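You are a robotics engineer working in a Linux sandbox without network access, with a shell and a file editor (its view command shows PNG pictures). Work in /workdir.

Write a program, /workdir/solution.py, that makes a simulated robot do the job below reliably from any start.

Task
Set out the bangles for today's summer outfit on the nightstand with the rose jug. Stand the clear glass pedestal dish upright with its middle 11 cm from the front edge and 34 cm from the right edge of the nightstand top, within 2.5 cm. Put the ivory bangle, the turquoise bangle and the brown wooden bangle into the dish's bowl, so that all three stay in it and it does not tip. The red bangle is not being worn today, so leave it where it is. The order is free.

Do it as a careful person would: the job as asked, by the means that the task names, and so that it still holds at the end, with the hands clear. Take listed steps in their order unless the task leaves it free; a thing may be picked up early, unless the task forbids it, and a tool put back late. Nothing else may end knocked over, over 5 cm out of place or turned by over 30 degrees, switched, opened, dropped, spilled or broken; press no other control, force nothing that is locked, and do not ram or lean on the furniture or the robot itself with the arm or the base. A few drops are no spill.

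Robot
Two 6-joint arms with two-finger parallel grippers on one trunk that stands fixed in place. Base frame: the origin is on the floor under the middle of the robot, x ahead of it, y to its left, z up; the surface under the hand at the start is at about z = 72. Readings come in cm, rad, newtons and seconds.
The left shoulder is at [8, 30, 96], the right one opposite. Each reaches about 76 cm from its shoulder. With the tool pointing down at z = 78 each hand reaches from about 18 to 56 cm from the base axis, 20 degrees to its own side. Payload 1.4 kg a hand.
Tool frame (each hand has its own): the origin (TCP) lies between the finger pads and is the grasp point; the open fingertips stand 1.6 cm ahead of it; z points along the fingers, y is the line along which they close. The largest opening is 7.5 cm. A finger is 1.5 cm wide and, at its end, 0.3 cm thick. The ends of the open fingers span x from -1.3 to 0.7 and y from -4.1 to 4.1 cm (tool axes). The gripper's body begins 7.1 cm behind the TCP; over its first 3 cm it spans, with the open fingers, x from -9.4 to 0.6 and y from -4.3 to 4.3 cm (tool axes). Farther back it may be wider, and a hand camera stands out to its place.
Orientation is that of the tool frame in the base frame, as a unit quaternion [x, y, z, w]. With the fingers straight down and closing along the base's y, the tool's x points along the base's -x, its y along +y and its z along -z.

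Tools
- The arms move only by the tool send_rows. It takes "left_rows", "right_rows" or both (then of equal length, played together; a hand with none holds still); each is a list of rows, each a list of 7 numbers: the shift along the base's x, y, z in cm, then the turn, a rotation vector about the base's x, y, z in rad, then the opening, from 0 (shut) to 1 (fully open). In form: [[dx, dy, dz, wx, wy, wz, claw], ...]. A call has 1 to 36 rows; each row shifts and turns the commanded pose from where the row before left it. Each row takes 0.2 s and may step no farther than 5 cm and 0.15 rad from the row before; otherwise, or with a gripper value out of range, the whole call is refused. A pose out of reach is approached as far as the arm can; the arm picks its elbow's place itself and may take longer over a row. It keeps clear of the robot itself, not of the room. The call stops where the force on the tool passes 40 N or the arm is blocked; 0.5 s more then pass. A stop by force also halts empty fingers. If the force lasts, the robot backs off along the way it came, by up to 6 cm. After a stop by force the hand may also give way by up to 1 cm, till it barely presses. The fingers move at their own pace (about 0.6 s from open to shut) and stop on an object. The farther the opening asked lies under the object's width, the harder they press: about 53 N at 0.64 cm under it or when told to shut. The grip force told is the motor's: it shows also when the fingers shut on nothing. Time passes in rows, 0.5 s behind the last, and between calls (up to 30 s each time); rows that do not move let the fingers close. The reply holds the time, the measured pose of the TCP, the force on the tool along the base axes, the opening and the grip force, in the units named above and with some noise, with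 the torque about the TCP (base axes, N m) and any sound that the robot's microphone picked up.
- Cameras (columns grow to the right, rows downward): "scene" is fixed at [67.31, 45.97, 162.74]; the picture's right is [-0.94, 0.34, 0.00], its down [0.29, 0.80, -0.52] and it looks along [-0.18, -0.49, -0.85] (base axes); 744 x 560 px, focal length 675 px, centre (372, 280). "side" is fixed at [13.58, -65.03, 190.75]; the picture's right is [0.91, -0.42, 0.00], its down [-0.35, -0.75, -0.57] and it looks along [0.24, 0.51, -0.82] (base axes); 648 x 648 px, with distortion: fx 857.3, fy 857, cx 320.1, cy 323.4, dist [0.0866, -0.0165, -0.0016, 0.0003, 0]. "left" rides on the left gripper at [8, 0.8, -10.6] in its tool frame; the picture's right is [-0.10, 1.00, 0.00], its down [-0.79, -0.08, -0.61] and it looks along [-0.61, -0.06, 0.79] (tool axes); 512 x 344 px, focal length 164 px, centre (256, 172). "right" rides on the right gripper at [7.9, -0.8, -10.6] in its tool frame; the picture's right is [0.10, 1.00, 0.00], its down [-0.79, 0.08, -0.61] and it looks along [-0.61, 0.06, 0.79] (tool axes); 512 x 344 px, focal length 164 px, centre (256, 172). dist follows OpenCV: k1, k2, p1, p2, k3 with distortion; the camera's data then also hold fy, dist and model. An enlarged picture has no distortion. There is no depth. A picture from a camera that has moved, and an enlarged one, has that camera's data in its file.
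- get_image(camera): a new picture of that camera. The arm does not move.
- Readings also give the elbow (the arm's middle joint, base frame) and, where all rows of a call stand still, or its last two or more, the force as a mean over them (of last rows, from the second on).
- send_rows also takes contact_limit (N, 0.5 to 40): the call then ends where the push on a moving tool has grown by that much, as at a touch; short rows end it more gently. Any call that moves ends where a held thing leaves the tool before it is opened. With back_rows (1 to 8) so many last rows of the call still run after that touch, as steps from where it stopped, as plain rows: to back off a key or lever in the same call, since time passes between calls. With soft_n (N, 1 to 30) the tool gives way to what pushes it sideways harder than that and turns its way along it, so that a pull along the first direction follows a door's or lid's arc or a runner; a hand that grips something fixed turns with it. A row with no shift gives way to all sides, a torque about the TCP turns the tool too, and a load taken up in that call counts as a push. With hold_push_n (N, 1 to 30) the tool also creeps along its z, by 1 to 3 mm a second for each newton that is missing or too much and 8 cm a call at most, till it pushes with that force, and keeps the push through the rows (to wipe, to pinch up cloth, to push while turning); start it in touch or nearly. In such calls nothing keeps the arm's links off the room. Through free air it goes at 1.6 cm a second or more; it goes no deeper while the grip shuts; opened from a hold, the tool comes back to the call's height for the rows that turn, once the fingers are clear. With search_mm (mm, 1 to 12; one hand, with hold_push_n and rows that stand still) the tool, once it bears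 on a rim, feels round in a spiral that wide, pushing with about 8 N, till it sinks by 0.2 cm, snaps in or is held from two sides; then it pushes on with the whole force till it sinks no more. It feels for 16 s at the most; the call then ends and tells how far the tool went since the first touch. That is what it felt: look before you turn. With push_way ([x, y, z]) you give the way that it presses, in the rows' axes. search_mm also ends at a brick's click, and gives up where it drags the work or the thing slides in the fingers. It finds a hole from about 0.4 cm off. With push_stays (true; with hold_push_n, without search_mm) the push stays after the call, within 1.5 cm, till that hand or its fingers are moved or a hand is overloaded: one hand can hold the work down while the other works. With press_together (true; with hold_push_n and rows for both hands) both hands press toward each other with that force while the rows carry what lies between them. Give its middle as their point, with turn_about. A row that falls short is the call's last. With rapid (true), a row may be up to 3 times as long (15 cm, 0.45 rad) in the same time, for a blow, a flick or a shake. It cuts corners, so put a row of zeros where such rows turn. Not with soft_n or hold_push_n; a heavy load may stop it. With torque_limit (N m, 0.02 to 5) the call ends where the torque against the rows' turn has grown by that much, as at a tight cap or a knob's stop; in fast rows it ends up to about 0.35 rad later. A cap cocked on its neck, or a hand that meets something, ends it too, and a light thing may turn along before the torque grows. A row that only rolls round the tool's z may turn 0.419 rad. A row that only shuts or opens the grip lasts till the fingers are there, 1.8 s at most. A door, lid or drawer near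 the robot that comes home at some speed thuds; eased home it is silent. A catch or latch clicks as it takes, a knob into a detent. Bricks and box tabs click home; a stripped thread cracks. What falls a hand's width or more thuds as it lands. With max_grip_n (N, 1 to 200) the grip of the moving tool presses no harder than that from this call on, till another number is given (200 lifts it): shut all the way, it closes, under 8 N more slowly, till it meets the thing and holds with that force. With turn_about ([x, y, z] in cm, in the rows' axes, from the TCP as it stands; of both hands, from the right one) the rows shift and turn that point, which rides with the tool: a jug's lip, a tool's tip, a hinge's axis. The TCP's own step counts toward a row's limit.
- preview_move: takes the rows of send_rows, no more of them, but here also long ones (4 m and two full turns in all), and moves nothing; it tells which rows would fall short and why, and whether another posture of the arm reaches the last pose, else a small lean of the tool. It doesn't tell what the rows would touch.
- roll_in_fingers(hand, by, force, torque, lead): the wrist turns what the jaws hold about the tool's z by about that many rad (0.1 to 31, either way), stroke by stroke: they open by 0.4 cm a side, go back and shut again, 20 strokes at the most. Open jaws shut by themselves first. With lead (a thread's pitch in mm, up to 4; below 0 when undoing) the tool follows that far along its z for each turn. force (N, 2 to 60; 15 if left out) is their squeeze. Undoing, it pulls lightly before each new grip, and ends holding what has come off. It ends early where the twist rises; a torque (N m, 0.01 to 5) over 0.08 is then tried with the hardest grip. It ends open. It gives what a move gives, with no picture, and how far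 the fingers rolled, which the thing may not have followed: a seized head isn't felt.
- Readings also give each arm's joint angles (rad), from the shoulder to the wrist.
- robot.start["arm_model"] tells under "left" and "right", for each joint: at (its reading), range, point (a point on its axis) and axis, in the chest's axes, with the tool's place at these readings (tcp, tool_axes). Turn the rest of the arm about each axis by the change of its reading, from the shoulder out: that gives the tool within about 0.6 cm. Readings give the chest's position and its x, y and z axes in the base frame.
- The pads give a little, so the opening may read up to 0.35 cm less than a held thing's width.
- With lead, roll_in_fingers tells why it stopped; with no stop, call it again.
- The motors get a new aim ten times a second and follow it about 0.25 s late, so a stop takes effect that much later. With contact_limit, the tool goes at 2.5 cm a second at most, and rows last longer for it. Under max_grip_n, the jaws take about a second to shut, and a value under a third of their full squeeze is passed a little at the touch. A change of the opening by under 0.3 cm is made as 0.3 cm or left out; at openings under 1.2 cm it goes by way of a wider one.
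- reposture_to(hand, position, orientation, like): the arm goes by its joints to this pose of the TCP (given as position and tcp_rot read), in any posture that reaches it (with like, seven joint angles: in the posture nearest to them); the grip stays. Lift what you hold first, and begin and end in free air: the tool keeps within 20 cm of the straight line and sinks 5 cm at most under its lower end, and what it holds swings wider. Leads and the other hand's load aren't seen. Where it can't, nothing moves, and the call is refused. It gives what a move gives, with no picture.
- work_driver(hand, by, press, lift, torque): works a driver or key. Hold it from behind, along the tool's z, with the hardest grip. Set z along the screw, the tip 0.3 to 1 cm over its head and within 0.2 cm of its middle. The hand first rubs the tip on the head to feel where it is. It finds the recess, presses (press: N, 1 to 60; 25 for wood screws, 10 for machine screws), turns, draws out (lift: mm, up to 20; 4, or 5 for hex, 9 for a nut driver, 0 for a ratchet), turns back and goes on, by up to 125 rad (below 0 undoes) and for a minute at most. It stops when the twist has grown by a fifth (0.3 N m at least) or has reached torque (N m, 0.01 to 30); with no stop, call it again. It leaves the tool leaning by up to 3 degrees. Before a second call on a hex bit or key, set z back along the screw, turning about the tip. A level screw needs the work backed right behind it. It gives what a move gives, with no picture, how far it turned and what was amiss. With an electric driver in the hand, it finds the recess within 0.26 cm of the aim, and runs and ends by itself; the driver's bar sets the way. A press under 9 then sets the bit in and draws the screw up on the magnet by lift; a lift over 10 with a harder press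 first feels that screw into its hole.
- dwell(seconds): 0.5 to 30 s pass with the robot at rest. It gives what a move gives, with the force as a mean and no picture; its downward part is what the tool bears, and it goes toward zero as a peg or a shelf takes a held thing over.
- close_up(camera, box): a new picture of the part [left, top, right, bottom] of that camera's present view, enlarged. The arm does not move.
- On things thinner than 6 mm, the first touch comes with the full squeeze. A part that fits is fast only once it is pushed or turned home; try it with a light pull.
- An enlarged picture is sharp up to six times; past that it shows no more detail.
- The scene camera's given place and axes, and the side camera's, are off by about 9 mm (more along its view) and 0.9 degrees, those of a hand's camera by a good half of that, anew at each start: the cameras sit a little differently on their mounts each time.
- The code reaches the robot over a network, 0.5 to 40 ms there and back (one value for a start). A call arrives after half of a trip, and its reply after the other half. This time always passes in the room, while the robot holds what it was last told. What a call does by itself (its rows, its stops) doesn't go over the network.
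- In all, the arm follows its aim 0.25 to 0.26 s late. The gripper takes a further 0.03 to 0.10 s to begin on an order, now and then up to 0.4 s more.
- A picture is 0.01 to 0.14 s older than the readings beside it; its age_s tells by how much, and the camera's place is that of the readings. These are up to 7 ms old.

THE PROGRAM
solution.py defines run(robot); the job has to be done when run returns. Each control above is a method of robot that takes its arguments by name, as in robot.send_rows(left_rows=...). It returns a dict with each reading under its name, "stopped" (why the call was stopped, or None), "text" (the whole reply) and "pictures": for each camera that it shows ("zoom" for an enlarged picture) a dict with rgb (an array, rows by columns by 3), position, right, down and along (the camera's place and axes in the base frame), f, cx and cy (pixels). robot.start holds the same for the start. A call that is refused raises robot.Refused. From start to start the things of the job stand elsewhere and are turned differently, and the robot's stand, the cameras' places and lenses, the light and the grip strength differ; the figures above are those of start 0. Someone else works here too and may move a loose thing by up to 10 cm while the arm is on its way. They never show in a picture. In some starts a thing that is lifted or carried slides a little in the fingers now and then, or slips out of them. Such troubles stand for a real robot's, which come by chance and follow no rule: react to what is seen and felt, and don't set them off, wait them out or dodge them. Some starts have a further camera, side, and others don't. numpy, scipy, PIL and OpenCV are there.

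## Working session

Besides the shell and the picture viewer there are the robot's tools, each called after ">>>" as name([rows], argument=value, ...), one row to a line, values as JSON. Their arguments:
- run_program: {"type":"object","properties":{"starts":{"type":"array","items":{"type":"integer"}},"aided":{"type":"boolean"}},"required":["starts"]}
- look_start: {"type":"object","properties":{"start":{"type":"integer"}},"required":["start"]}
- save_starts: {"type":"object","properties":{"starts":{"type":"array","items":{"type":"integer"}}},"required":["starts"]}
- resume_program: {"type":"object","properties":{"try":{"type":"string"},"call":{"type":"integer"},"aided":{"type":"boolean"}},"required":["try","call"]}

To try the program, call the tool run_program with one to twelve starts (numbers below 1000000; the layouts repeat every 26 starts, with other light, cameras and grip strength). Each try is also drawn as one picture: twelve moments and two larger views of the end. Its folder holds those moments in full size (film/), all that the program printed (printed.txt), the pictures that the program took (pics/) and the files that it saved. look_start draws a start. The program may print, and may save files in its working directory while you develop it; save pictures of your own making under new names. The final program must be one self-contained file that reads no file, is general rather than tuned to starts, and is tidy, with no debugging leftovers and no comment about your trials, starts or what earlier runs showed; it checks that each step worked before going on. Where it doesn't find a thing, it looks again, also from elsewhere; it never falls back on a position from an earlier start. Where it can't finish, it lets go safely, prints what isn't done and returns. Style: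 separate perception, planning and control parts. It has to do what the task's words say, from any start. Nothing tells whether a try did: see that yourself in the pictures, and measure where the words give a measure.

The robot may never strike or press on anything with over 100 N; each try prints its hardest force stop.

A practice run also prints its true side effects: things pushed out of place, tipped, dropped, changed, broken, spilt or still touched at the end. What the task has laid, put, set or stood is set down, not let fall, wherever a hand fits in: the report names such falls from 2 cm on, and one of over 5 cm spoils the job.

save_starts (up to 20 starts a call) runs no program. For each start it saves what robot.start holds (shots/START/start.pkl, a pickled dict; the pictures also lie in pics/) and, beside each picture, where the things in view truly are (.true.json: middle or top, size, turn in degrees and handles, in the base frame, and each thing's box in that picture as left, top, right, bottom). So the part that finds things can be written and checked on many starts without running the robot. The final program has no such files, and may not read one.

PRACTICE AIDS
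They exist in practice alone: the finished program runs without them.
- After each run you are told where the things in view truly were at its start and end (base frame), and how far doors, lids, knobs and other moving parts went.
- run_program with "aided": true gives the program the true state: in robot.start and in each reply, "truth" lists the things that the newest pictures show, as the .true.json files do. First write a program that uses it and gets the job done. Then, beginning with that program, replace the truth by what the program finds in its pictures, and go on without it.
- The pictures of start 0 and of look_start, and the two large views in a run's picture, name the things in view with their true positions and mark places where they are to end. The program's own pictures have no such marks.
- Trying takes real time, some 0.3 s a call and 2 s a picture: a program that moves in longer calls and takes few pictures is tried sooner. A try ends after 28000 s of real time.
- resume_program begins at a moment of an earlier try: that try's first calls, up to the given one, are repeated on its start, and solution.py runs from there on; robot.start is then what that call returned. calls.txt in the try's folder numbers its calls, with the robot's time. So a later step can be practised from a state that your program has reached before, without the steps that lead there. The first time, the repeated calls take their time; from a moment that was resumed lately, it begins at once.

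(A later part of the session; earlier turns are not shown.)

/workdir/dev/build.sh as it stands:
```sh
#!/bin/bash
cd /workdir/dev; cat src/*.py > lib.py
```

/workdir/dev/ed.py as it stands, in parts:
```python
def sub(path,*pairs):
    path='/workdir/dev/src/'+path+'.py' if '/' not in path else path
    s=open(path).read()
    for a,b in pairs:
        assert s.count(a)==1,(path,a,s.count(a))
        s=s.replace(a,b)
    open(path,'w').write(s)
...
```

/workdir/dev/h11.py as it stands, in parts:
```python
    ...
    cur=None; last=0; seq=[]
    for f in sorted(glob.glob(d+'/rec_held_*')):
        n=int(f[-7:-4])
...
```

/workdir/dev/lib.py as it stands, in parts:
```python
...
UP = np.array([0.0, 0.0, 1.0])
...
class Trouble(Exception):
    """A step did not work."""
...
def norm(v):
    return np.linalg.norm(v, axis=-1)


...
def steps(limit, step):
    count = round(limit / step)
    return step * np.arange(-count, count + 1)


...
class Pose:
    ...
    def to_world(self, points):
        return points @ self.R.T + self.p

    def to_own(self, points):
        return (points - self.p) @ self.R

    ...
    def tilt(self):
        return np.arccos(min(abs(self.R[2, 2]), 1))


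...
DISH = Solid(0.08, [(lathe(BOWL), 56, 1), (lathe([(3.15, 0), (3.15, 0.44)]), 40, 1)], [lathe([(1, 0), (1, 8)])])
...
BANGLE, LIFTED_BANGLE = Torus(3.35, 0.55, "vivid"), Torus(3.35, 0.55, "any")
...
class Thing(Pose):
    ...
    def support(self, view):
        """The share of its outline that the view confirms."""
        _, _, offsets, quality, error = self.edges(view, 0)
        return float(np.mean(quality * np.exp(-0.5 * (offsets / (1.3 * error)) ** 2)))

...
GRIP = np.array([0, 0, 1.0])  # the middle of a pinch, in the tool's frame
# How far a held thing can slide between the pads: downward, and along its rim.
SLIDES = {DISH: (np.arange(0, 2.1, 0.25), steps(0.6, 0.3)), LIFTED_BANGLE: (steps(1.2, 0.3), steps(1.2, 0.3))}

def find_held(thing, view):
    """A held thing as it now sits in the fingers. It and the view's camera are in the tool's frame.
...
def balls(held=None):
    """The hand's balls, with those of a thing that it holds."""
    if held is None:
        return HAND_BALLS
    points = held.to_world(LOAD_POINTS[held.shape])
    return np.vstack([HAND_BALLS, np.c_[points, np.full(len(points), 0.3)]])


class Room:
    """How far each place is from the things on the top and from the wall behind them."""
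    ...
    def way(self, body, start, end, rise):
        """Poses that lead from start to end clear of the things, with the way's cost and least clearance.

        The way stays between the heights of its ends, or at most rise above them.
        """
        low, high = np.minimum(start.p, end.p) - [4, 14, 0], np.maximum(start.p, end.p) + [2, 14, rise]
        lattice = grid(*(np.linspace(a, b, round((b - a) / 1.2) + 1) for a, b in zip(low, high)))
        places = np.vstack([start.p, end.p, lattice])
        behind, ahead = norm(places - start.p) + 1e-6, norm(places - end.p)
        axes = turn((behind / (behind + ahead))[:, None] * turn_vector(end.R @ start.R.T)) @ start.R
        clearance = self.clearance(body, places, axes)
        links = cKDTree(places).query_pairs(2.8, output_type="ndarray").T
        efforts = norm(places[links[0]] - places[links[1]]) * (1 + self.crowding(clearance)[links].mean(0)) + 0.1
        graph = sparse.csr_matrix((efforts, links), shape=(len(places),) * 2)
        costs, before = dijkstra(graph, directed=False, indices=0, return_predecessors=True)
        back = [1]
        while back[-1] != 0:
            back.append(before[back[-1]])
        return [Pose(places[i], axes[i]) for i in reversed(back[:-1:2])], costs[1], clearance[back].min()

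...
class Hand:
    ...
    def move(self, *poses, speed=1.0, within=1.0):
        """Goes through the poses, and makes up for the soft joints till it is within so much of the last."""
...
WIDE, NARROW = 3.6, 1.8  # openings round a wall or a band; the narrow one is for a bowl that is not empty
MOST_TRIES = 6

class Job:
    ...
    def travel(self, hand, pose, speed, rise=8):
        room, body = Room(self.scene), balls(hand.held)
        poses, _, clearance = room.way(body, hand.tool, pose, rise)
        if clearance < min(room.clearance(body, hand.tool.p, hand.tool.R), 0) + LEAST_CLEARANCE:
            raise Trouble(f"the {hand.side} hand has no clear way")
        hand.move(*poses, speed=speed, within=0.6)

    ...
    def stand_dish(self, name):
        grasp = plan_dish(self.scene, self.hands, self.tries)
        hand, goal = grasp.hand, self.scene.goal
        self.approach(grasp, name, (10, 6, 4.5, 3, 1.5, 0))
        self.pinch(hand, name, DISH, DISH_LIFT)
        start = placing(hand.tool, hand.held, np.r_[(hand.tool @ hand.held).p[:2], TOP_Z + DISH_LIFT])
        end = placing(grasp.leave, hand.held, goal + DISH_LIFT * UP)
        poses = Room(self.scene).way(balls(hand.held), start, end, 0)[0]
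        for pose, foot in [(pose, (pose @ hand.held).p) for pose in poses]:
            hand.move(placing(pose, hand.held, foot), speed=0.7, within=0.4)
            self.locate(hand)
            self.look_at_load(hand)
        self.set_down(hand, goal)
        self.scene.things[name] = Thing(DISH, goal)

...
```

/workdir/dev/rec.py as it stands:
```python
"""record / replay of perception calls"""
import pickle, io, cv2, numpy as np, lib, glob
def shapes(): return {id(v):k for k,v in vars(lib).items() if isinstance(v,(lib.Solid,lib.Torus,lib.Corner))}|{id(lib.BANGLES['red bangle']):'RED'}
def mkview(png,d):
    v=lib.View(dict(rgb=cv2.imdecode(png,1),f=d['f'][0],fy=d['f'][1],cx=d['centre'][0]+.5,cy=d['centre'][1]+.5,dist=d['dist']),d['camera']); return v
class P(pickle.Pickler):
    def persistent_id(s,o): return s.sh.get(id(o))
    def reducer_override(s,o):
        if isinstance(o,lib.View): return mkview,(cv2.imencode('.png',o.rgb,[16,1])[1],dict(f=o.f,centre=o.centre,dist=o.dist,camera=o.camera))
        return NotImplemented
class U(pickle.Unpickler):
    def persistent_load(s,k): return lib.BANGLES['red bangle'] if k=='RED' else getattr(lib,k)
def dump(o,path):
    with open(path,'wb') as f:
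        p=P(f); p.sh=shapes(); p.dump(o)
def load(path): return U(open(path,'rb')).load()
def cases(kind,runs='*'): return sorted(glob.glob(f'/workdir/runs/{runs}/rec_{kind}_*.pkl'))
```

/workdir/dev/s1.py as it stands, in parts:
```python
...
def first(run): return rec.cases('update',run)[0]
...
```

```bash
cd /workdir/dev; cat src/a_head.py src/b_view.py src/e_survey.py; cat dbg.py; cat brief.sh judge.py
```

```text
"""Stands the glass pedestal dish on its place and lays three bangles into its bowl.

Perception fits the outlines of things of known shape to the pictures, which also corrects the
cameras' poses. Planning picks grasps and ways that keep clear of what was seen. Control moves
the soft arms by what the hand cameras measure. Lengths are in cm, angles in rad.
"""
from collections import Counter
from itertools import islice

import cv2
import numpy as np
from scipy import ndimage, sparse
from scipy.sparse.csgraph import dijkstra
from scipy.spatial import cKDTree
from scipy.spatial.transform import Rotation

UP = np.array([0.0, 0.0, 1.0])
TOP_Z = 72.0
GOAL_FROM_FRONT, GOAL_FROM_RIGHT = 11.0, 34.0
WORN = ("ivory bangle", "turquoise bangle", "wooden bangle")


class Trouble(Exception):
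    """A step did not work."""


# ==================================================================================== geometry

def norm(v):
    return np.linalg.norm(v, axis=-1)


def unit(v):
    return v / np.maximum(norm(v), 1e-9)[..., None]


def turn(vector):
    return Rotation.from_rotvec(vector).as_matrix()


def turn_vector(matrix):
    return Rotation.from_matrix(matrix).as_rotvec()


def heading(angle):
    return np.stack([np.cos(angle), np.sin(angle), 0 * angle], -1)


def bearing(v):
    return np.arctan2(v[1], v[0])


def circle(count):
    return heading(np.linspace(0, 2 * np.pi, count, endpoint=False))


def steps(limit, step):
    count = round(limit / step)
    return step * np.arange(-count, count + 1)


def grid(*axes):
    return np.stack(np.meshgrid(*axes, indexing="ij"), -1).reshape(-1, len(axes))


def yaws(limit, step):
    return turn(steps(limit, step)[:, None] * UP)


def leans(limit, step):
    vectors = grid(steps(limit, step), steps(limit, step), [0])
    return turn(vectors[norm(vectors) < limit + 0.3 * step])


class Pose:
    """A place and axes, with what is expected of them and how firmly (3 shifts, 3 turns)."""

    def __init__(self, p=(0, 0, 0), R=None, spread=None):
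        self.p = np.array(p, float)
        self.R = np.eye(3) if R is None else np.array(R, float)
        self.expect(spread)

    def expect(self, spread):
        """Takes the present pose as the expected one. With no spread, a fit leaves it alone."""
        self.p0, self.R0 = self.p, self.R
        self.spread = None if spread is None else np.maximum(spread, 1e-4)

    def deviation(self):
        return Pose(self.p0, self.R0).step_to(self)

    def step_to(self, other):
        return np.r_[other.p - self.p, turn_vector(other.R @ self.R.T)]

    def nudge(self, step):
        self.p = self.p + step[:3]
        self.R = turn(step[3:]) @ self.R

    def to_world(self, points):
        return points @ self.R.T + self.p

    def to_own(self, points):
        return (points - self.p) @ self.R

    def __matmul__(self, other):
        return Pose(self.to_world(other.p), self.R @ other.R)

    def inverse(self):
        return Pose(-self.p @ self.R, self.R.T)

    def shifted(self, shift):
        return Pose(self.p + shift, self.R)

    def tilt(self):
        return np.arccos(min(abs(self.R[2, 2]), 1))


# ======================================================================== perception: pictures

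def camera_pose(picture):
    axes = np.stack([picture["right"], picture["down"], picture["along"]], 1)
    return Pose(picture["position"], Rotation.from_matrix(axes).as_matrix())


def edge_quality(along, strength):
    """From 0 to 1: how well a gradient stands out of the grain and points the expected way."""
    return (np.maximum(along, 0) ** 2 / (strength ** 2 + 3.0)) ** 3


class View:
    """A picture with its lens and its camera's pose.

    Edges are sought in a channel: "pale" and "vivid" for things that are paler or more vivid
    than what lies behind them, "any" for a change of colour either way.
    """

    def __init__(self, picture, camera):
        self.camera = camera
        self.rgb = np.ascontiguousarray(picture["rgb"], np.uint8)
        self.f = np.array([picture["f"], picture.get("fy", picture["f"])], float)
        self.centre = np.array([picture["cx"], picture["cy"]], float) - 0.5
        self.dist = picture.get("dist")
        self.size = np.array(self.rgb.shape[1::-1])
        self._slopes, self._maps = {}, {}

    def project(self, points):
        d = self.camera.to_own(points)
        n = np.where(d[..., 2:] > 0.5, d[..., :2] / np.maximum(d[..., 2:], 0.5), 9.0)
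        if self.dist is not None:
            k1, k2, p1, p2, k3 = self.dist
            x, y = np.clip(n[..., 0], -1, 1), np.clip(n[..., 1], -1, 1)
            r = x * x + y * y
            g = 1 + r * (k1 + r * (k2 + r * k3))
            n = np.stack([x * g + 2 * p1 * x * y + p2 * (r + 2 * x * x),
                          y * g + p1 * (r + 2 * y * y) + 2 * p2 * x * y], -1)
        return n * self.f + self.centre

    def shows(self, pixels):
        u, v = pixels[..., 0], pixels[..., 1]
        return (u > 2) & (v > 2) & (u < self.size[0] - 3) & (v < self.size[1] - 3)

    def across(self, normals):
        """The picture's direction across the edges that have these normals."""
        return unit((normals @ self.camera.R)[..., :2])

    def cm_per_pixel(self, point):
        return max(self.camera.to_own(point)[2], 3.0) / self.f[0]

    @staticmethod
    def sample(image, pixels):
        places = np.clip(pixels, -9, 9999).astype(np.float32).reshape(-1, pixels.shape[-2], 2)
        return cv2.remap(image, places, None, cv2.INTER_LINEAR).reshape(pixels.shape[:-1] + image.shape[2:])

    def slopes(self, channel):
        """A channel's gradient, in units of the picture's grain."""
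        if channel not in self._slopes:
            red, green, blue = colours = np.moveaxis(self.rgb, 2, 0).astype(np.float32, order="C")
            greys = {"pale": [0.3 * green + 0.7 * blue], "vivid": [colours.max(0)], "any": colours}[channel]
            slopes = np.stack([np.dstack(np.gradient(cv2.GaussianBlur(np.sqrt(grey + 20), (0, 0), 1.2))[::-1])
                               for grey in greys])
            slopes = np.take_along_axis(slopes, norm(slopes).argmax(0)[None, :, :, None], 0)[0]
            self._slopes[channel] = slopes / np.float32(max(np.percentile(norm(slopes), 35), 0.006))
        return self._slopes[channel]

    def edge_maps(self, channel, blur):
        """For each of 16 ways: how much better the edges near each pixel point that way than any other."""
        size = 2 * int(np.clip(round(blur), 1, 14)) + 1
        if self._maps.get(channel, [0])[0] != size:
            slopes = self.slopes(channel)
            strength = norm(slopes)
            disc = cv2.getStructuringElement(cv2.MORPH_ELLIPSE, (size, size))
            qualities = (edge_quality(-slopes @ way[:2], strength) for way in circle(16).astype(np.float32))
            maps = np.stack([cv2.dilate(cv2.blur((100 * quality).astype(np.uint8), (3, 3)), disc)
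                             for quality in qualities]).view(np.int8)
            if channel == "any":
                maps = np.maximum(maps, np.roll(maps, 8, 0))
            self._maps[channel] = size, maps - maps.mean(0, np.float32).round().astype(np.int8)
        return self._maps[channel][1]

    def meet_edges(self, channel, blur, outlines, normals):
        """How well each of many moved copies of one outline lies on edges, give or take blur pixels."""
        way = np.round(bearing(self.across(normals).T) * 8 / np.pi).astype(int) % 16
        pixels = self.project(outlines)
        u, v = np.moveaxis(np.clip(pixels + 0.5, 0, self.size - 1).astype(int), -1, 0)
        return (self.edge_maps(channel, blur)[way, v, u] * (self.shows(pixels) & normals.any(-1))).mean(-1) / 100

    def measure_edges(self, channel, points, normals, reach):
        """For each outline point: how far along its normal the picture's edge lies, and its quality."""
        offsets = np.linspace(-reach, reach, 33)
        pixels = self.project(points[:, None] + offsets[:, None] * normals[:, None])
        slopes = self.sample(self.slopes(channel), pixels)
        along = -(slopes * self.across(normals)[:, None]).sum(-1)
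        if channel == "any":
            along = np.abs(along)
        before, here, after = along[:, :-2], along[:, 1:-1], along[:, 2:]
        peaks = (here >= before) & (here > after)
        quality = (edge_quality(along, norm(slopes)) * self.shows(pixels))[:, 1:-1] * peaks
        best = (quality * np.abs(here) ** 0.3 * np.exp(-2 * (offsets[1:-1] / reach) ** 2)).argmax(1)
        at = np.arange(len(points)), best
        fine = 0.5 * (before - after)[at] / np.minimum((before - 2 * here + after)[at], -1e-6)
        return offsets[best + 1] + np.clip(fine, -0.5, 0.5) * (offsets[1] - offsets[0]), quality[at]


# ======================================================================= perception: the scene

ON_TOP = [1, 1, 0.04, 0, 0, 0]
TOP_PLACES = grid(np.arange(28, 82, 0.7), np.arange(-50, 50, 0.7), [TOP_Z])
STANDING = {
    "nightstand": (CORNER, grid(np.arange(20, 54, 0.6), np.arange(-58, -18, 0.6), [TOP_Z]), yaws(0.125, 0.025)),
    "photo frame": (PHOTO_FRAME, TOP_PLACES, yaws(0.6, 0.15)),
    "jug": (JUG, TOP_PLACES, yaws(0, 1)),
    "lamp": (LAMP, TOP_PLACES, yaws(0, 1)),
    "dish": (DISH, TOP_PLACES, yaws(0, 1)),
}
CONFIRMED, LIKELY = 0.35, 0.26  # shares of an outline that the pictures have to show
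LEAST_SHIFT = 0.8  # a smaller shift of a thing in one view is put down to the camera's place


def colour_of(bangle, views):
    """The name of the bangle whose colour shows within this outline.

    Glare makes any bangle pale, so of the views that show it well the one with the deepest colour counts.
    """
    supports, colours = [bangle.support(view) for view in views], []
    for view, support in zip(views, supports):
        pixels = view.project(bangle.to_world(bangle.shape.radius * circle(40)))
        if support >= 0.75 * max(supports):
            colours.append(np.median(view.sample(view.rgb, pixels)[view.shows(pixels)], 0) + 1)
    red, green, blue = min(colours, key=lambda colour: colour.min() / colour.max())
    if green > 1.25 * red:
        return "turquoise bangle"
    if min(red, green, blue) > 0.68 * max(red, green, blue):
        return "ivory bangle"
    return "wooden bangle" if green - blue > 0.18 * (red - min(green, blue)) else "red bangle"


def is_seen(name, thing, views):
    return thing.confirmation(views) > CONFIRMED and (name not in BANGLES or colour_of(thing, views) == name)


def spot_bangles(views):
    """The bangles that lie on the top, the clearest first, each with its name."""
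    places = grid(np.arange(24, 80, 0.45), np.arange(-52, 52, 0.45), [TOP_Z + BANGLE.tube])
    spread = ON_TOP if len(views) > 1 else [1.5] * 3 + [0.06] * 3
    rings = search(BANGLE, views, places, yaws(0, 1), spread, 0.4, 8)
    return [(colour_of(ring, views), ring) for ring in rings if max(map(ring.support, views)) > 0.42]


def lying_bangle(name, place, spread=None):
    return Thing(BANGLES[name], [*place[:2], TOP_Z + BANGLES[name].tube], spread=spread)


def first_bangles(views):
    """Finds the bangles in each view alone, and corrects the cameras till their lines of sight meet."""
    spots = [(name, ring, view) for view in views for name, ring in spot_bangles([view])]
    bangles, sightings = {}, []
    for name in dict.fromkeys(name for name, _, _ in spots):
        named = [(ring, view) for other, ring, view in spots if other == name]
        places = np.array([ring.p0 for ring, _ in named])
        supports = np.array([ring.support(view) - 0.3 for ring, view in named])
        middle = places[(np.exp(-(norm(places - places[:, None]) / 5) ** 2) @ supports).argmax()]
        bangles[name] = lying_bangle(name, middle, [9, 9, 0, 0, 0, 0])
        sightings += [(bangles[name], Sight(view.camera, ring.p))
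                      for ring, view in named if norm(ring.p0 - middle) < 10]
    fit(sightings, (10, 8, 5, 3, 2), measure=miss)
    return {name: lying_bangle(name, ring.p) for name, ring in bangles.items()}


class Scene:
    """What is known of the nightstand and the things on it."""

    def __init__(self):
        self.things = {}
        self.in_bowl = {}

    def on_top(self, offsets):
        """The places on the top that lie so far from its front and its right edge."""
        top = self.things["nightstand"]
        return offsets @ top.R[:, :2].T + [*top.p[:2], TOP_Z]

    @property
    def goal(self):
        return self.on_top(np.array([GOAL_FROM_FRONT, GOAL_FROM_RIGHT]))

    def dish_error(self):
        return norm((self.things["dish"].p - self.goal)[:2])

    def missing(self):
        return [name for name in (*STANDING, *WORN) if name not in self.things and name not in self.in_bowl]

    def pile_height(self):
        """How high the bangles in the bowl reach above the dish's foot."""
        return max([ring.p[2] + 0.5 * BANGLE.radius * np.sin(ring.tilt()) + BANGLE.tube
                    for ring in self.in_bowl.values()], default=0)

    def update(self, views, least=CONFIRMED):
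        """Checks the known things against these views, and seeks those that are not where they were."""
        known = dict(self.things)
        things = known or first_bangles(views)
        for view in views:
            align(view, things.values())
        self.things = {name: thing for name, thing in things.items()
                       if name == "nightstand" or is_seen(name, thing, views)}
        self.refit(views, known)
        for name, (shape, places, axes) in STANDING.items():
            if name not in self.things:
                thing = search(shape, views, places, axes, ON_TOP[:5] + [0.1 * (len(axes) > 1)], 0.5, 4)[0]
                if thing.confirmation(views) > least:
                    self.things[name] = thing
                    self.refit(views, known)
                elif name in known and name != "dish":
                    self.things[name] = known[name]
        if not all(name in self.things for name in BANGLES):
            for name, ring in spot_bangles(views):
                apart = all(norm(ring.p - other.p) > 3 for other in self.things.values())
                if name not in self.things and apart and is_seen(name, ring, views):
                    self.things[name] = lying_bangle(name, ring.p)
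                    self.in_bowl.pop(name, None)
            self.refit(views, known)

    def refit(self, views, known):
        """Fits the cameras and the things together; landmarks that are known already stay put."""
        for name, thing in self.things.items():
            if thing is not known.get(name) or name in ("dish", *WORN):
                thing.expect(ON_TOP[:5] + [0.1 * (thing.shape in (CORNER, PHOTO_FRAME))])
        fit([(thing, view) for thing in self.things.values() for view in views], (1.0, 0.7, 0.5, 0.4, 0.3))
        for thing in self.things.values():
            thing.expect(None)

    def track(self, name, whole, close):
        """Measures a thing and a hand's camera from nearby; tells whether the thing is about where it was."""
        old = self.things[name]
        places = old.p + grid(steps(2, 0.25), steps(2, 0.25), [0])
        thing = search(old.shape, [close], places, [old.R], [0.3] * 3 + [0.02] * 3, 0.25, 2)[0]
        whole.camera.p = whole.camera.p + (old.p - thing.p) * UP
        thing = Thing(old.shape, [*thing.p[:2], old.p[2]], old.R, [0.5, 0.5, 0.04, 0, 0, 0])
        thing.p0 = old.p
        fit([(thing, close)] + [(other, whole) for other in self.things.values() if other is not old],
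            (0.5, 0.4, 0.3, 0.2))
        thing.expect(None)
        if thing.support(close) < LIKELY:
            return False
        if norm(thing.p - old.p) > LEAST_SHIFT:
            self.things[name] = thing
        else:
            whole.camera.p = whole.camera.p + old.p - thing.p
        return True

    def find_in_bowl(self, name, views):
        """Seeks a bangle on top of what lies in the bowl; tells whether it is there."""
        dish = self.things["dish"]
        low = max(self.pile_height() + 0.2, RIM_HEIGHT - 2.2)
        places = dish.p + grid(steps(1.8, 0.3), steps(1.8, 0.3), low + np.arange(0, 2, 0.3))
        for ring in search(LIFTED_BANGLE, views, places, leans(0.45, 0.15), [0.5] * 3 + [0.1] * 3, 0.2, 4):
            best = max(views, key=ring.support)
            if ring.support(best) > CONFIRMED and colour_of(ring, [best]) == name:
                self.in_bowl[name] = ring.shifted(-dish.p)
                return True
        return False


import resource, rec, lib, numpy as np, cv2, os, time, pickle, traceback
from lib import *
from common import draw, sheet
np.set_printoptions(precision=2,suppress=True,linewidth=200)
TR={}; IMS=[]; ROWS=[]; ST={'n':0,'clock':0}
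class Proxy:
    def __init__(s,r): s.r=r; s.start=r.start; s.Refused=r.Refused; s.up(r.start)
    def up(s,x):
        for t in x.get('truth',[]): TR[t['name']]=t
        ST['clock']=x.get('clock',ST['clock'])
    def __getattr__(s,k):
        f=getattr(s.r,k)
        if k=='send_rows': f=injected(f)
        def g(**kw):
            x=f(**kw); s.up(x); ST['n']+=1; ST['last']=x
            if k=='send_rows':
                side='left' if 'left_rows' in kw else 'right'; rows=np.array(kw[side+'_rows']); p=np.array(x[side+'_position']); name=TR.get('glass pedestal dish' if CUR.get('name')=='dish' else CUR.get('name'))
                M.write(f"{ST['n']} {x['clock']:.1f} {side[0]} n={len(rows)} cmd {rows[:,:3].sum(0)} {np.degrees(rows[:,3:6].sum(0)).round(1)} got {p-ST.get(side,p)} at {p} F {np.array(x[side+'_wrist_force'])} gap {x[side+'_finger_gap']} {name and (name['centre'],name.get('tilt'))}\n"); M.flush(); ST[side]=p
                ROWS.append(dict(n=ST['n'],side=side,rows=rows,q=x[side+'_joint angles'],p=p,quat=x[side+'_tcp_rot'],gap=x[side+'_finger_gap'],F=x[side+'_wrist_force'],stopped=x['stopped']))
                T.write(f"{ST['n']} {x['text']}\n"); T.flush()
            if x.get('stopped'): log('STOP',x['stopped'])
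            return x
        return g
F=None
import json
INJ={}
def injected(f):
    def g(**kw):
        side='left' if 'left_rows' in kw else 'right'; rows=kw[side+'_rows']; h=CUR.get('hand')
        ring=h is not None and h.side==side and h.held is not None and h.held.shape is not DISH
        dish=h is not None and h.side==side and h.held is not None and h.held.shape is DISH
        if ring and INJ.get('drop') and len(rows)>8 and CUR['name'] in INJ['drop']:
            frac=INJ['drop'].pop(CUR['name']); n=max(1,int(frac*len(rows))); log('INJECT drop',frac)
            f(**{side+'_rows':rows[:n]}); f(**{side+'_rows':[[0]*6+[0.3]]}); x=dict(f(**{side+'_rows':[[0]*7]})); x['stopped']='the held thing has left the tool'; return x
        if ring and INJ.get('loosen') and len(rows)>8 and CUR['name'] in INJ['loosen']:
            n=INJ['loosen'].pop(CUR['name']); log('INJECT loosen',n)
            x=f(**kw,max_grip_n=n); return f(**{side+'_rows':[[0]*7]},max_grip_n=30)
        if dish and INJ.get('dishdrop') and len(rows)>4:
            INJ['dishdrop'][0]-=1
            if INJ['dishdrop'][0]<=0:
                INJ['dishdrop'].pop(0); log('INJECT dishdrop')
                f(**{side+'_rows':rows[:len(rows)//2]+[r[:6]+[0.2] for r in rows[len(rows)//2:len(rows)//2+2]]}); x=dict(f(**{side+'_rows':[[0]*7]})); x['stopped']='the held thing has left the tool'; return x
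        return f(**kw)
    return g
def goal_shift(j):
    if 'goal' in INJ and len(j.scene.in_bowl)>=INJ['goal'][0]:
        _,a,b=INJ.pop('goal'); lib.GOAL_FROM_FRONT+=a; lib.GOAL_FROM_RIGHT+=b; log('INJECT goal',a,b)
wrap_later=[goal_shift]
def log(*a):
    F.write(f"[{ST['n']} {ST['clock']:.0f}s] "+' '.join(str(x) for x in a)+'\n'); F.flush()
def tr(name):
    t=TR.get('glass pedestal dish' if name=='dish' else name)
    return '' if t is None else f"TRUE {t['centre']} {t.get('tilt')}"
def keep(v,things,tag):
    im=draw(v,things); im=cv2.resize(im,(384,int(384*im.shape[0]/im.shape[1])),interpolation=cv2.INTER_AREA)[:258].copy()
    cv2.putText(im,f"{ST['n']} {tag}",(3,14),0,0.5,(255,255,0),1); IMS.append(im)
def wrap(o,name,after=None,before=None):
    f=getattr(o,name)
    def g(*a,**k):
        if before: before(*a,**k)
        r=f(*a,**k)
        if after: after(r,*a,**k)
        return r
    setattr(o,name,g)
CUR={}
def hs(h): return f"tool {h.tool.p} err {h.error.p} {np.degrees(turn_vector(h.error.R)).round(1)} gap {h.gap}"
wrap(lib,'find_mount',lambda r,p,g,n: log('mount',r[0].p-n.p,round(r[1],2)))
def a_update(r,s,views,least=0):
    log('update',len(views),'views;',' '.join(f"{k[:5]}{t.p[:2].round(1)}{t.confirmation(views):.2f}" for k,t in s.things.items()),'bowl',list(s.in_bowl),'missing',s.missing(), 'dish_err %.2f'%s.dish_error() if 'dish' in s.things and 'nightstand' in s.things else '')
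wrap(Scene,'update',a_update)
def a_track(r,s,name,whole,close):
    t=s.things[name]; log('track',name,r,t.p,'%.2f'%t.support(close),'cam',whole.camera.deviation()[:3],np.degrees(whole.camera.deviation()[3:]).round(1),tr(name)); keep(close,[t],name)
wrap(Scene,'track',a_track)
def a_held(r,t,v):
    log('held %.2f'%r.support(v),r.p,'d',r.p-t.p,'lean %.1f'%np.degrees(np.arccos(min(1,abs(r.R[:,2]@t.R[:,2])))),tr(CUR.get('name',''))); keep(v,[r],'held')
wrap(lib,'find_held',a_held)
def a_bowl(r,s,name,views):
    log('bowl',name,r,(s.in_bowl[name].p,round(np.degrees(s.in_bowl[name].tilt()))) if r else '',tr(name))
    t=[Thing(LIFTED_BANGLE,s.in_bowl[name].p+s.things['dish'].p,s.in_bowl[name].R)] if r else []
    if r: log('   support',[round(t[0].support(v),2) for v in views])
    keep(views[-1],t,'bowl')
wrap(Scene,'find_in_bowl',a_bowl)
wrap(lib,'plan_dish',lambda r,*a: (CUR.update(name='dish'),log('PLAN dish',*r.key,'%.1f'%r.cost)))
wrap(lib,'plan_bangle',lambda r,s,h,b,name,p,*w: (CUR.update(name=name),log('PLAN',name,*(r.key if r else ['NONE']),r and '%.1f'%r.cost,p)))
wrap(Room,'way',lambda r,s,b,st,e,rise: log('  way',st.p.round(1),*[p.p.round(1) for p in r[0][1::2]],'cost %.0f clear %.1f'%r[1:]))
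wrap(Hand,'send',lambda r,h,poses,speed,**k: (M.write(f'    short {r[:3]} {np.degrees(r[3:]).round(1)}\n'),M.flush()))
wrap(Hand,'lower',lambda r,h,p,near: log('lower %.2f'%r,hs(h),'off',h.tool.p-p.p,tr(CUR.get('name',''))))
wrap(Job,'let_go',lambda r,j,h,o: log('let go',hs(h),tr(CUR.get('name','')),tr('dish')),lambda j,h,o: log('before let go',(h.tool@h.held).p,'tilt %.1f'%np.degrees((h.tool@h.held).tilt()),tr(CUR.get('name',''))))
wrap(Job,'pinch',lambda r,j,h,*a: log('pinched',hs(h),tr(CUR['name'])))
wrap(Job,'locate',lambda r,j,h: log('  locate',hs(h)))
wrap(Job,'look_at_load',None,lambda j,h: CUR.update(hand=h))
def recorder(kind):
    def f(*a):
        h=CUR.get('hand'); rec.dump(dict(args=a,truth=dict(TR),name=CUR.get('name'),tool=h.tool if h else None,gap=h.gap if h else None),f"rec_{kind}_{ST['n']:03d}.pkl")
    return f
wrap(Scene,'update',None,recorder('update')); wrap(Scene,'track',None,recorder('track')); wrap(lib,'find_held',None,recorder('held')); wrap(Scene,'find_in_bowl',None,recorder('bowl'))
wrap(Job,"open_steps",None,goal_shift)
def run(robot):
    global F,M,T
    M=open('moves.txt','w'); T=open('texts.txt','w')
    F=open('log.txt','w'); TR.clear(); IMS.clear(); ST.update(n=0,clock=0); t=time.time()
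    INJ.clear(); CUR.clear(); lib.GOAL_FROM_FRONT,lib.GOAL_FROM_RIGHT=11.0,34.0
    q=json.load(open('/workdir/dev/inject.json'))
    INJ.update(q.get(os.getcwd().split('start')[-1],{}))
    if INJ: log('INJ',INJ)
    lib.print=lambda *a: (log(*a),print(*a))
    try: lib.run(Proxy(robot))
    except Exception: log(traceback.format_exc()); raise
    finally:
        pickle.dump(ROWS,open('rows.pkl','wb'))
        if IMS: sheet(IMS,6,'sheet.jpg')
        log('real',round(time.time()-t),'cpu',round(time.process_time()),'MB',resource.getrusage(0).ru_maxrss//1000)
_pb=lib.plan_bangle
def plan_none(s,h,t,name,p,*w):
    if name in INJ.get('none',[]): INJ['none'].remove(name); log('INJECT no plan',name); return None
    return _pb(s,h,t,name,p,*w)
lib.plan_bangle=plan_none
# condensed log
grep -h "INJ\|Trouble\|PLAN\|bowl \(ivory\|turq\|wood\)\|update\|Not done\|Done\|Error\|before let" /workdir/runs/$1/log.txt | sed -e 's/red b\[[^]]*\][0-9.]*//; s/night\[[^]]*\][0-9.]*//; s/photo\[[^]]*\][0-9.]*//; s/jug\[[^]]*\][0-9.]*//; s/lamp\[[^]]*\][0-9.]*//; s/ bangle//g; s/  */ /g; s/array//' | cut -c1-200
"""per run: calls, troubles, nudges of bystanders seen in the truth records, largest dish tilt while carried"""
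import sys,glob,re,rec,numpy as np,os
for d in sorted(glob.glob('/workdir/runs/'+sys.argv[1])):
    L=open(d+'/log.txt').read(); first={}; worst={}
    for f in sorted(glob.glob(d+'/rec_*.pkl'),key=lambda f:f[-7:]):
        for k,t in rec.load(f)['truth'].items():
            if any(w in k for w in ('lamp','frame','jug','red','doily')) and 'centre' in t and 'switch' not in k:
                first.setdefault(k,np.array(t['centre'])); m=np.linalg.norm(first[k]-t['centre'])
                if m>0.15 and m>worst.get(k,(0,))[0]: worst[k]=(round(m,1),f[-7:-4])
    tilt=[int(x) for x in re.findall(r'held \S+ \[ ?[5-9].*TRUE .*\] (\d+)',L)]
    held=[float(x) for x in re.findall(r'held (\d\.\d\d)',L)]; trk=[float(x) for x in re.findall(r'track .* True \[.*?\] (\d\.\d\d)',L)]
    print(os.path.basename(d),L.strip().split('\n')[-1].split(']')[0],'tilt',max(tilt,default=0),'held',min(held,default=0),'track',min(trk,default=0),worst or '',re.findall(r'\[(\d+) \d+s\] Trouble: (.*)',L) or '')
```

```bash
cd /workdir/dev; cat ed.py; python - <<'E'
from ed import *
sub('d_fit',("SLIDES = {DISH: (np.arange(0, 2.1, 0.25), steps(0.6, 0.3)), LIFTED_BANGLE: (steps(1.2, 0.3), steps(1.2, 0.3))}",
"SLIDES = {DISH: (np.arange(-0.25, 2.1, 0.25), steps(1.2, 0.3)), LIFTED_BANGLE: (steps(1.2, 0.3), steps(1.2, 0.3))}"))
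E
sh build.sh; cat > h12.py <<'E'
# chained replay of the dish's held looks, against the truth
import rec, lib, numpy as np, sys, glob, pickle
from lib import *
np.set_printoptions(precision=2,suppress=True,linewidth=200)
rows=[]
for d in sorted(sum((glob.glob('/workdir/runs/'+g) for g in sys.argv[2:]),[]))[int(sys.argv[1])::2]:
    cur=None; last=0; seq=[]
    for f in sorted(glob.glob(d+'/rec_held_*')):
        n=int(f[-7:-4])
        if n>200: break
        r=rec.load(f); t,v=r['args']
        if t.shape is not DISH: continue
        fresh=n-last>15; last=n
        cur=find_held(t if fresh else cur,v)
        if fresh: first=t; g0=r['gap']
        T=r['truth']['glass pedestal dish']; w=r['tool']@cur; e=w.to_world(6.4*UP)-T['centre']
        up=cur.to_own(GRIP)[2]-first.to_own(GRIP)[2]
        slide=norm(cur.to_world(first.to_own(GRIP))-GRIP); lean=np.degrees(np.arccos(min(1,cur.R[:,2]@first.R[:,2])))
        rows.append((norm(e[:2]),e[2],np.degrees(w.tilt())-T['tilt'],cur.support(v),slide,up,cur.to_own(GRIP)[2],lean,g0-r['gap']))
        if norm(e[:2])>1.2 or abs(e[2])>0.5 or abs(rows[-1][2])>5 or up>0.45 or lean>9 or g0-r['gap']>0.07 or rows[-1][3]<0.35: print(f[14:-4].replace('rec_held_',''),np.array(rows[-1]),flush=True)
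print(len(rows)); print(np.percentile(rows,[1,10,50,90,99],axis=0))
E
(timeout 560 python h12.py 0 '02[2-7]_*' '019_*' '017_*' > o0.txt 2>&1 &); timeout 560 python h12.py 1 '02[2-7]_*' '019_*' '017_*' > o1.txt 2>&1; sleep 10; echo "xyerr zerr tilterr support slide up gripz lean gapdrop"; cat o0.txt o1.txt
```

```text
def sub(path,*pairs):
    path='/workdir/dev/src/'+path+'.py' if '/' not in path else path
    s=open(path).read()
    for a,b in pairs:
        assert s.count(a)==1,(path,a,s.count(a))
        s=s.replace(a,b)
    open(path,'w').write(s)
def between(path,a,b,new):
    path='/workdir/dev/src/'+path+'.py' if '/' not in path else path
    s=open(path).read(); assert s.count(a)==1,(a,s.count(a)); i=s.index(a); j=s.index(b,i+1) if b else len(s)
    open(path,'w').write(s[:i]+new+s[j:])
xyerr zerr tilterr support slide up gripz lean gapdrop
025_start46/059 [ 0.41  0.65  2.96  0.49  0.65 -0.56 11.05  4.12  0.  ]
025_start46/063 [ 1.11  0.85  3.64  0.37  0.86 -0.37 11.24  4.75  0.09]
025_start46/067 [ 0.72  0.72  4.34  0.4   0.34  0.14 11.74  3.34  0.12]
025_start46/070 [ 0.71  0.62  0.11  0.36  0.42  0.19 11.8   2.61  0.12]
025_start46/074 [ 0.82  0.31 -2.28  0.44  0.73  0.31 11.92  1.47  0.12]
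025_start46/078 [ 0.94  0.34 -1.7   0.44  0.88  0.32 11.93  1.06  0.12]
025_start46/081 [ 0.33  0.01  0.25  0.44  1.01  0.73 12.34  2.    0.12]
027_start142/057 [ 0.16  0.15  1.2   0.5   1.53  1.26 12.88  2.1   0.14]
027_start142/062 [ 0.35  0.31 -0.38  0.47  1.58  1.01 12.62  4.05  0.14]
027_start142/067 [ 0.21  0.28 -0.48  0.5   1.61  1.08 12.69  3.34  0.17]
027_start142/072 [ 0.15 -0.01 -1.26  0.64  1.72  1.23 12.84 12.09  0.19]
027_start142/075 [ 0.19 -0.23  1.31  0.65  1.89  1.04 12.65 29.8   0.19]
027_start142/082 [ 0.28 -0.09 -1.23  0.69  2.63  0.84 12.45 34.33  0.19]
173
[[ 0.06 -0.31 -2.8   0.39  0.09 -0.31 11.32  0.61  0.  ]
 [ 0.15 -0.2  -1.42  0.46  0.24 -0.16 11.42  1.19  0.  ]
 [ 0.34  0.01 -0.27  0.55  0.55 -0.08 11.51  2.48  0.  ]
 [ 0.78  0.21  0.98  0.67  0.84  0.12 11.67  3.75  0.02]
 [ 1.04  0.67  3.68  0.7   1.77  1.12 12.73 17.05  0.19]]
017_start7/071 [ 0.09  0.07 -1.74  0.58  0.28 -0.01 11.59  4.65  0.08]
017_start7/074 [ 0.03  0.13 -0.8   0.56  0.43  0.01 11.6   5.43  0.08]
023_start110/052 [ 0.81  0.72  5.13  0.43  1.   -0.51 10.99  7.15  0.  ]
023_start110/058 [ 0.95  0.42 -0.45  0.32  1.03 -0.52 10.97  6.82  0.  ]
023_start114/059 [ 0.48  0.3  -1.8   0.45  1.73  1.34 13.    1.45  0.16]
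023_start114/062 [ 0.33 -0.14 -0.51  0.4   1.65  1.3  12.96  2.3   0.12]
023_start114/066 [ 0.34 -0.15 -0.64  0.43  1.63  1.25 12.91  2.89  0.12]
023_start114/070 [ 0.4  -0.12 -0.03  0.47  1.6   1.17 12.84  3.29  0.12]
023_start114/075 [ 0.31  0.03 -1.    0.4   1.59  1.18 12.84  3.07  0.12]
024_start21/067 [ 0.38 -0.03 -0.35  0.53  0.16  0.02 11.56  1.34  0.11]
024_start21/070 [ 0.41  0.13 -1.03  0.72  0.58  0.45 11.99  1.45  0.11]
024_start21/073 [ 0.36  0.16 -1.75  0.69  0.55  0.47 12.01  1.51  0.11]
027_start120/059 [ 0.25  0.65  0.69  0.4   1.22 -0.48 10.93  5.81  0.  ]
165
[[ 0.05 -0.21 -2.88  0.37  0.15 -0.49 10.98  0.53  0.  ]
 [ 0.13 -0.12 -1.29  0.43  0.31 -0.19 11.36  1.95  0.  ]
 [ 0.33  0.02 -0.3   0.54  0.65 -0.07 11.53  2.88  0.  ]
 [ 0.65  0.22  0.61  0.63  0.96  0.06 11.71  4.41  0.02]
 [ 0.96  0.5   2.34  0.71  1.64  1.27 12.93  6.63  0.12]]
```

```bash
cd /workdir/dev; python - <<'E'
from ed import *
sub('f_kin',("for i in reversed(back[:-1:2])]","for i in reversed(back[:-1])]"))
sub('h_hand',("        hand.move(*poses, speed=speed, within=0.6)","        hand.move(*poses[-2 - 1::-2][::-1], poses[-1], speed=speed, within=0.6)") if 0 else
 ("        hand.move(*poses, speed=speed, within=0.6)","        hand.move(*reversed(poses[::-2]), speed=speed, within=0.6)"),
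("MOST_TRIES = 6","MOST_SLIDE, MOST_GAP_LOSS = 0.6, 0.1  # past these, the dish is set down and gripped afresh\nMOST_TRIES = 8"),
("""        poses = Room(self.scene).way(balls(hand.held), start, end, 0)[0]
        for pose, foot in [(pose, (pose @ hand.held).p) for pose in poses]:
            hand.move(""","""        poses = Room(self.scene).way(balls(hand.held), start, end, 0)[0]
        grip, gap = hand.held.to_own(GRIP)[2], hand.gap
        for pose, foot in [(pose, (pose @ hand.held).p) for pose in poses]:
            if hand.held.to_own(GRIP)[2] > grip + MOST_SLIDE or hand.gap < gap - MOST_GAP_LOSS:
                raise Trouble("the dish slides in the fingers")
            hand.move("""))
E
sed -i 's/for p in r\[0\]\[1::2\]/for p in r[0][3::4]/' dbg.py
echo '{}' > inject.json; sh build.sh; python -c "import lib, dbg"; awk 'length>120' lib.py; cat ../solution.py
```

```text
import sys; sys.path.insert(0,'/workdir/dev')
from dbg import run
```

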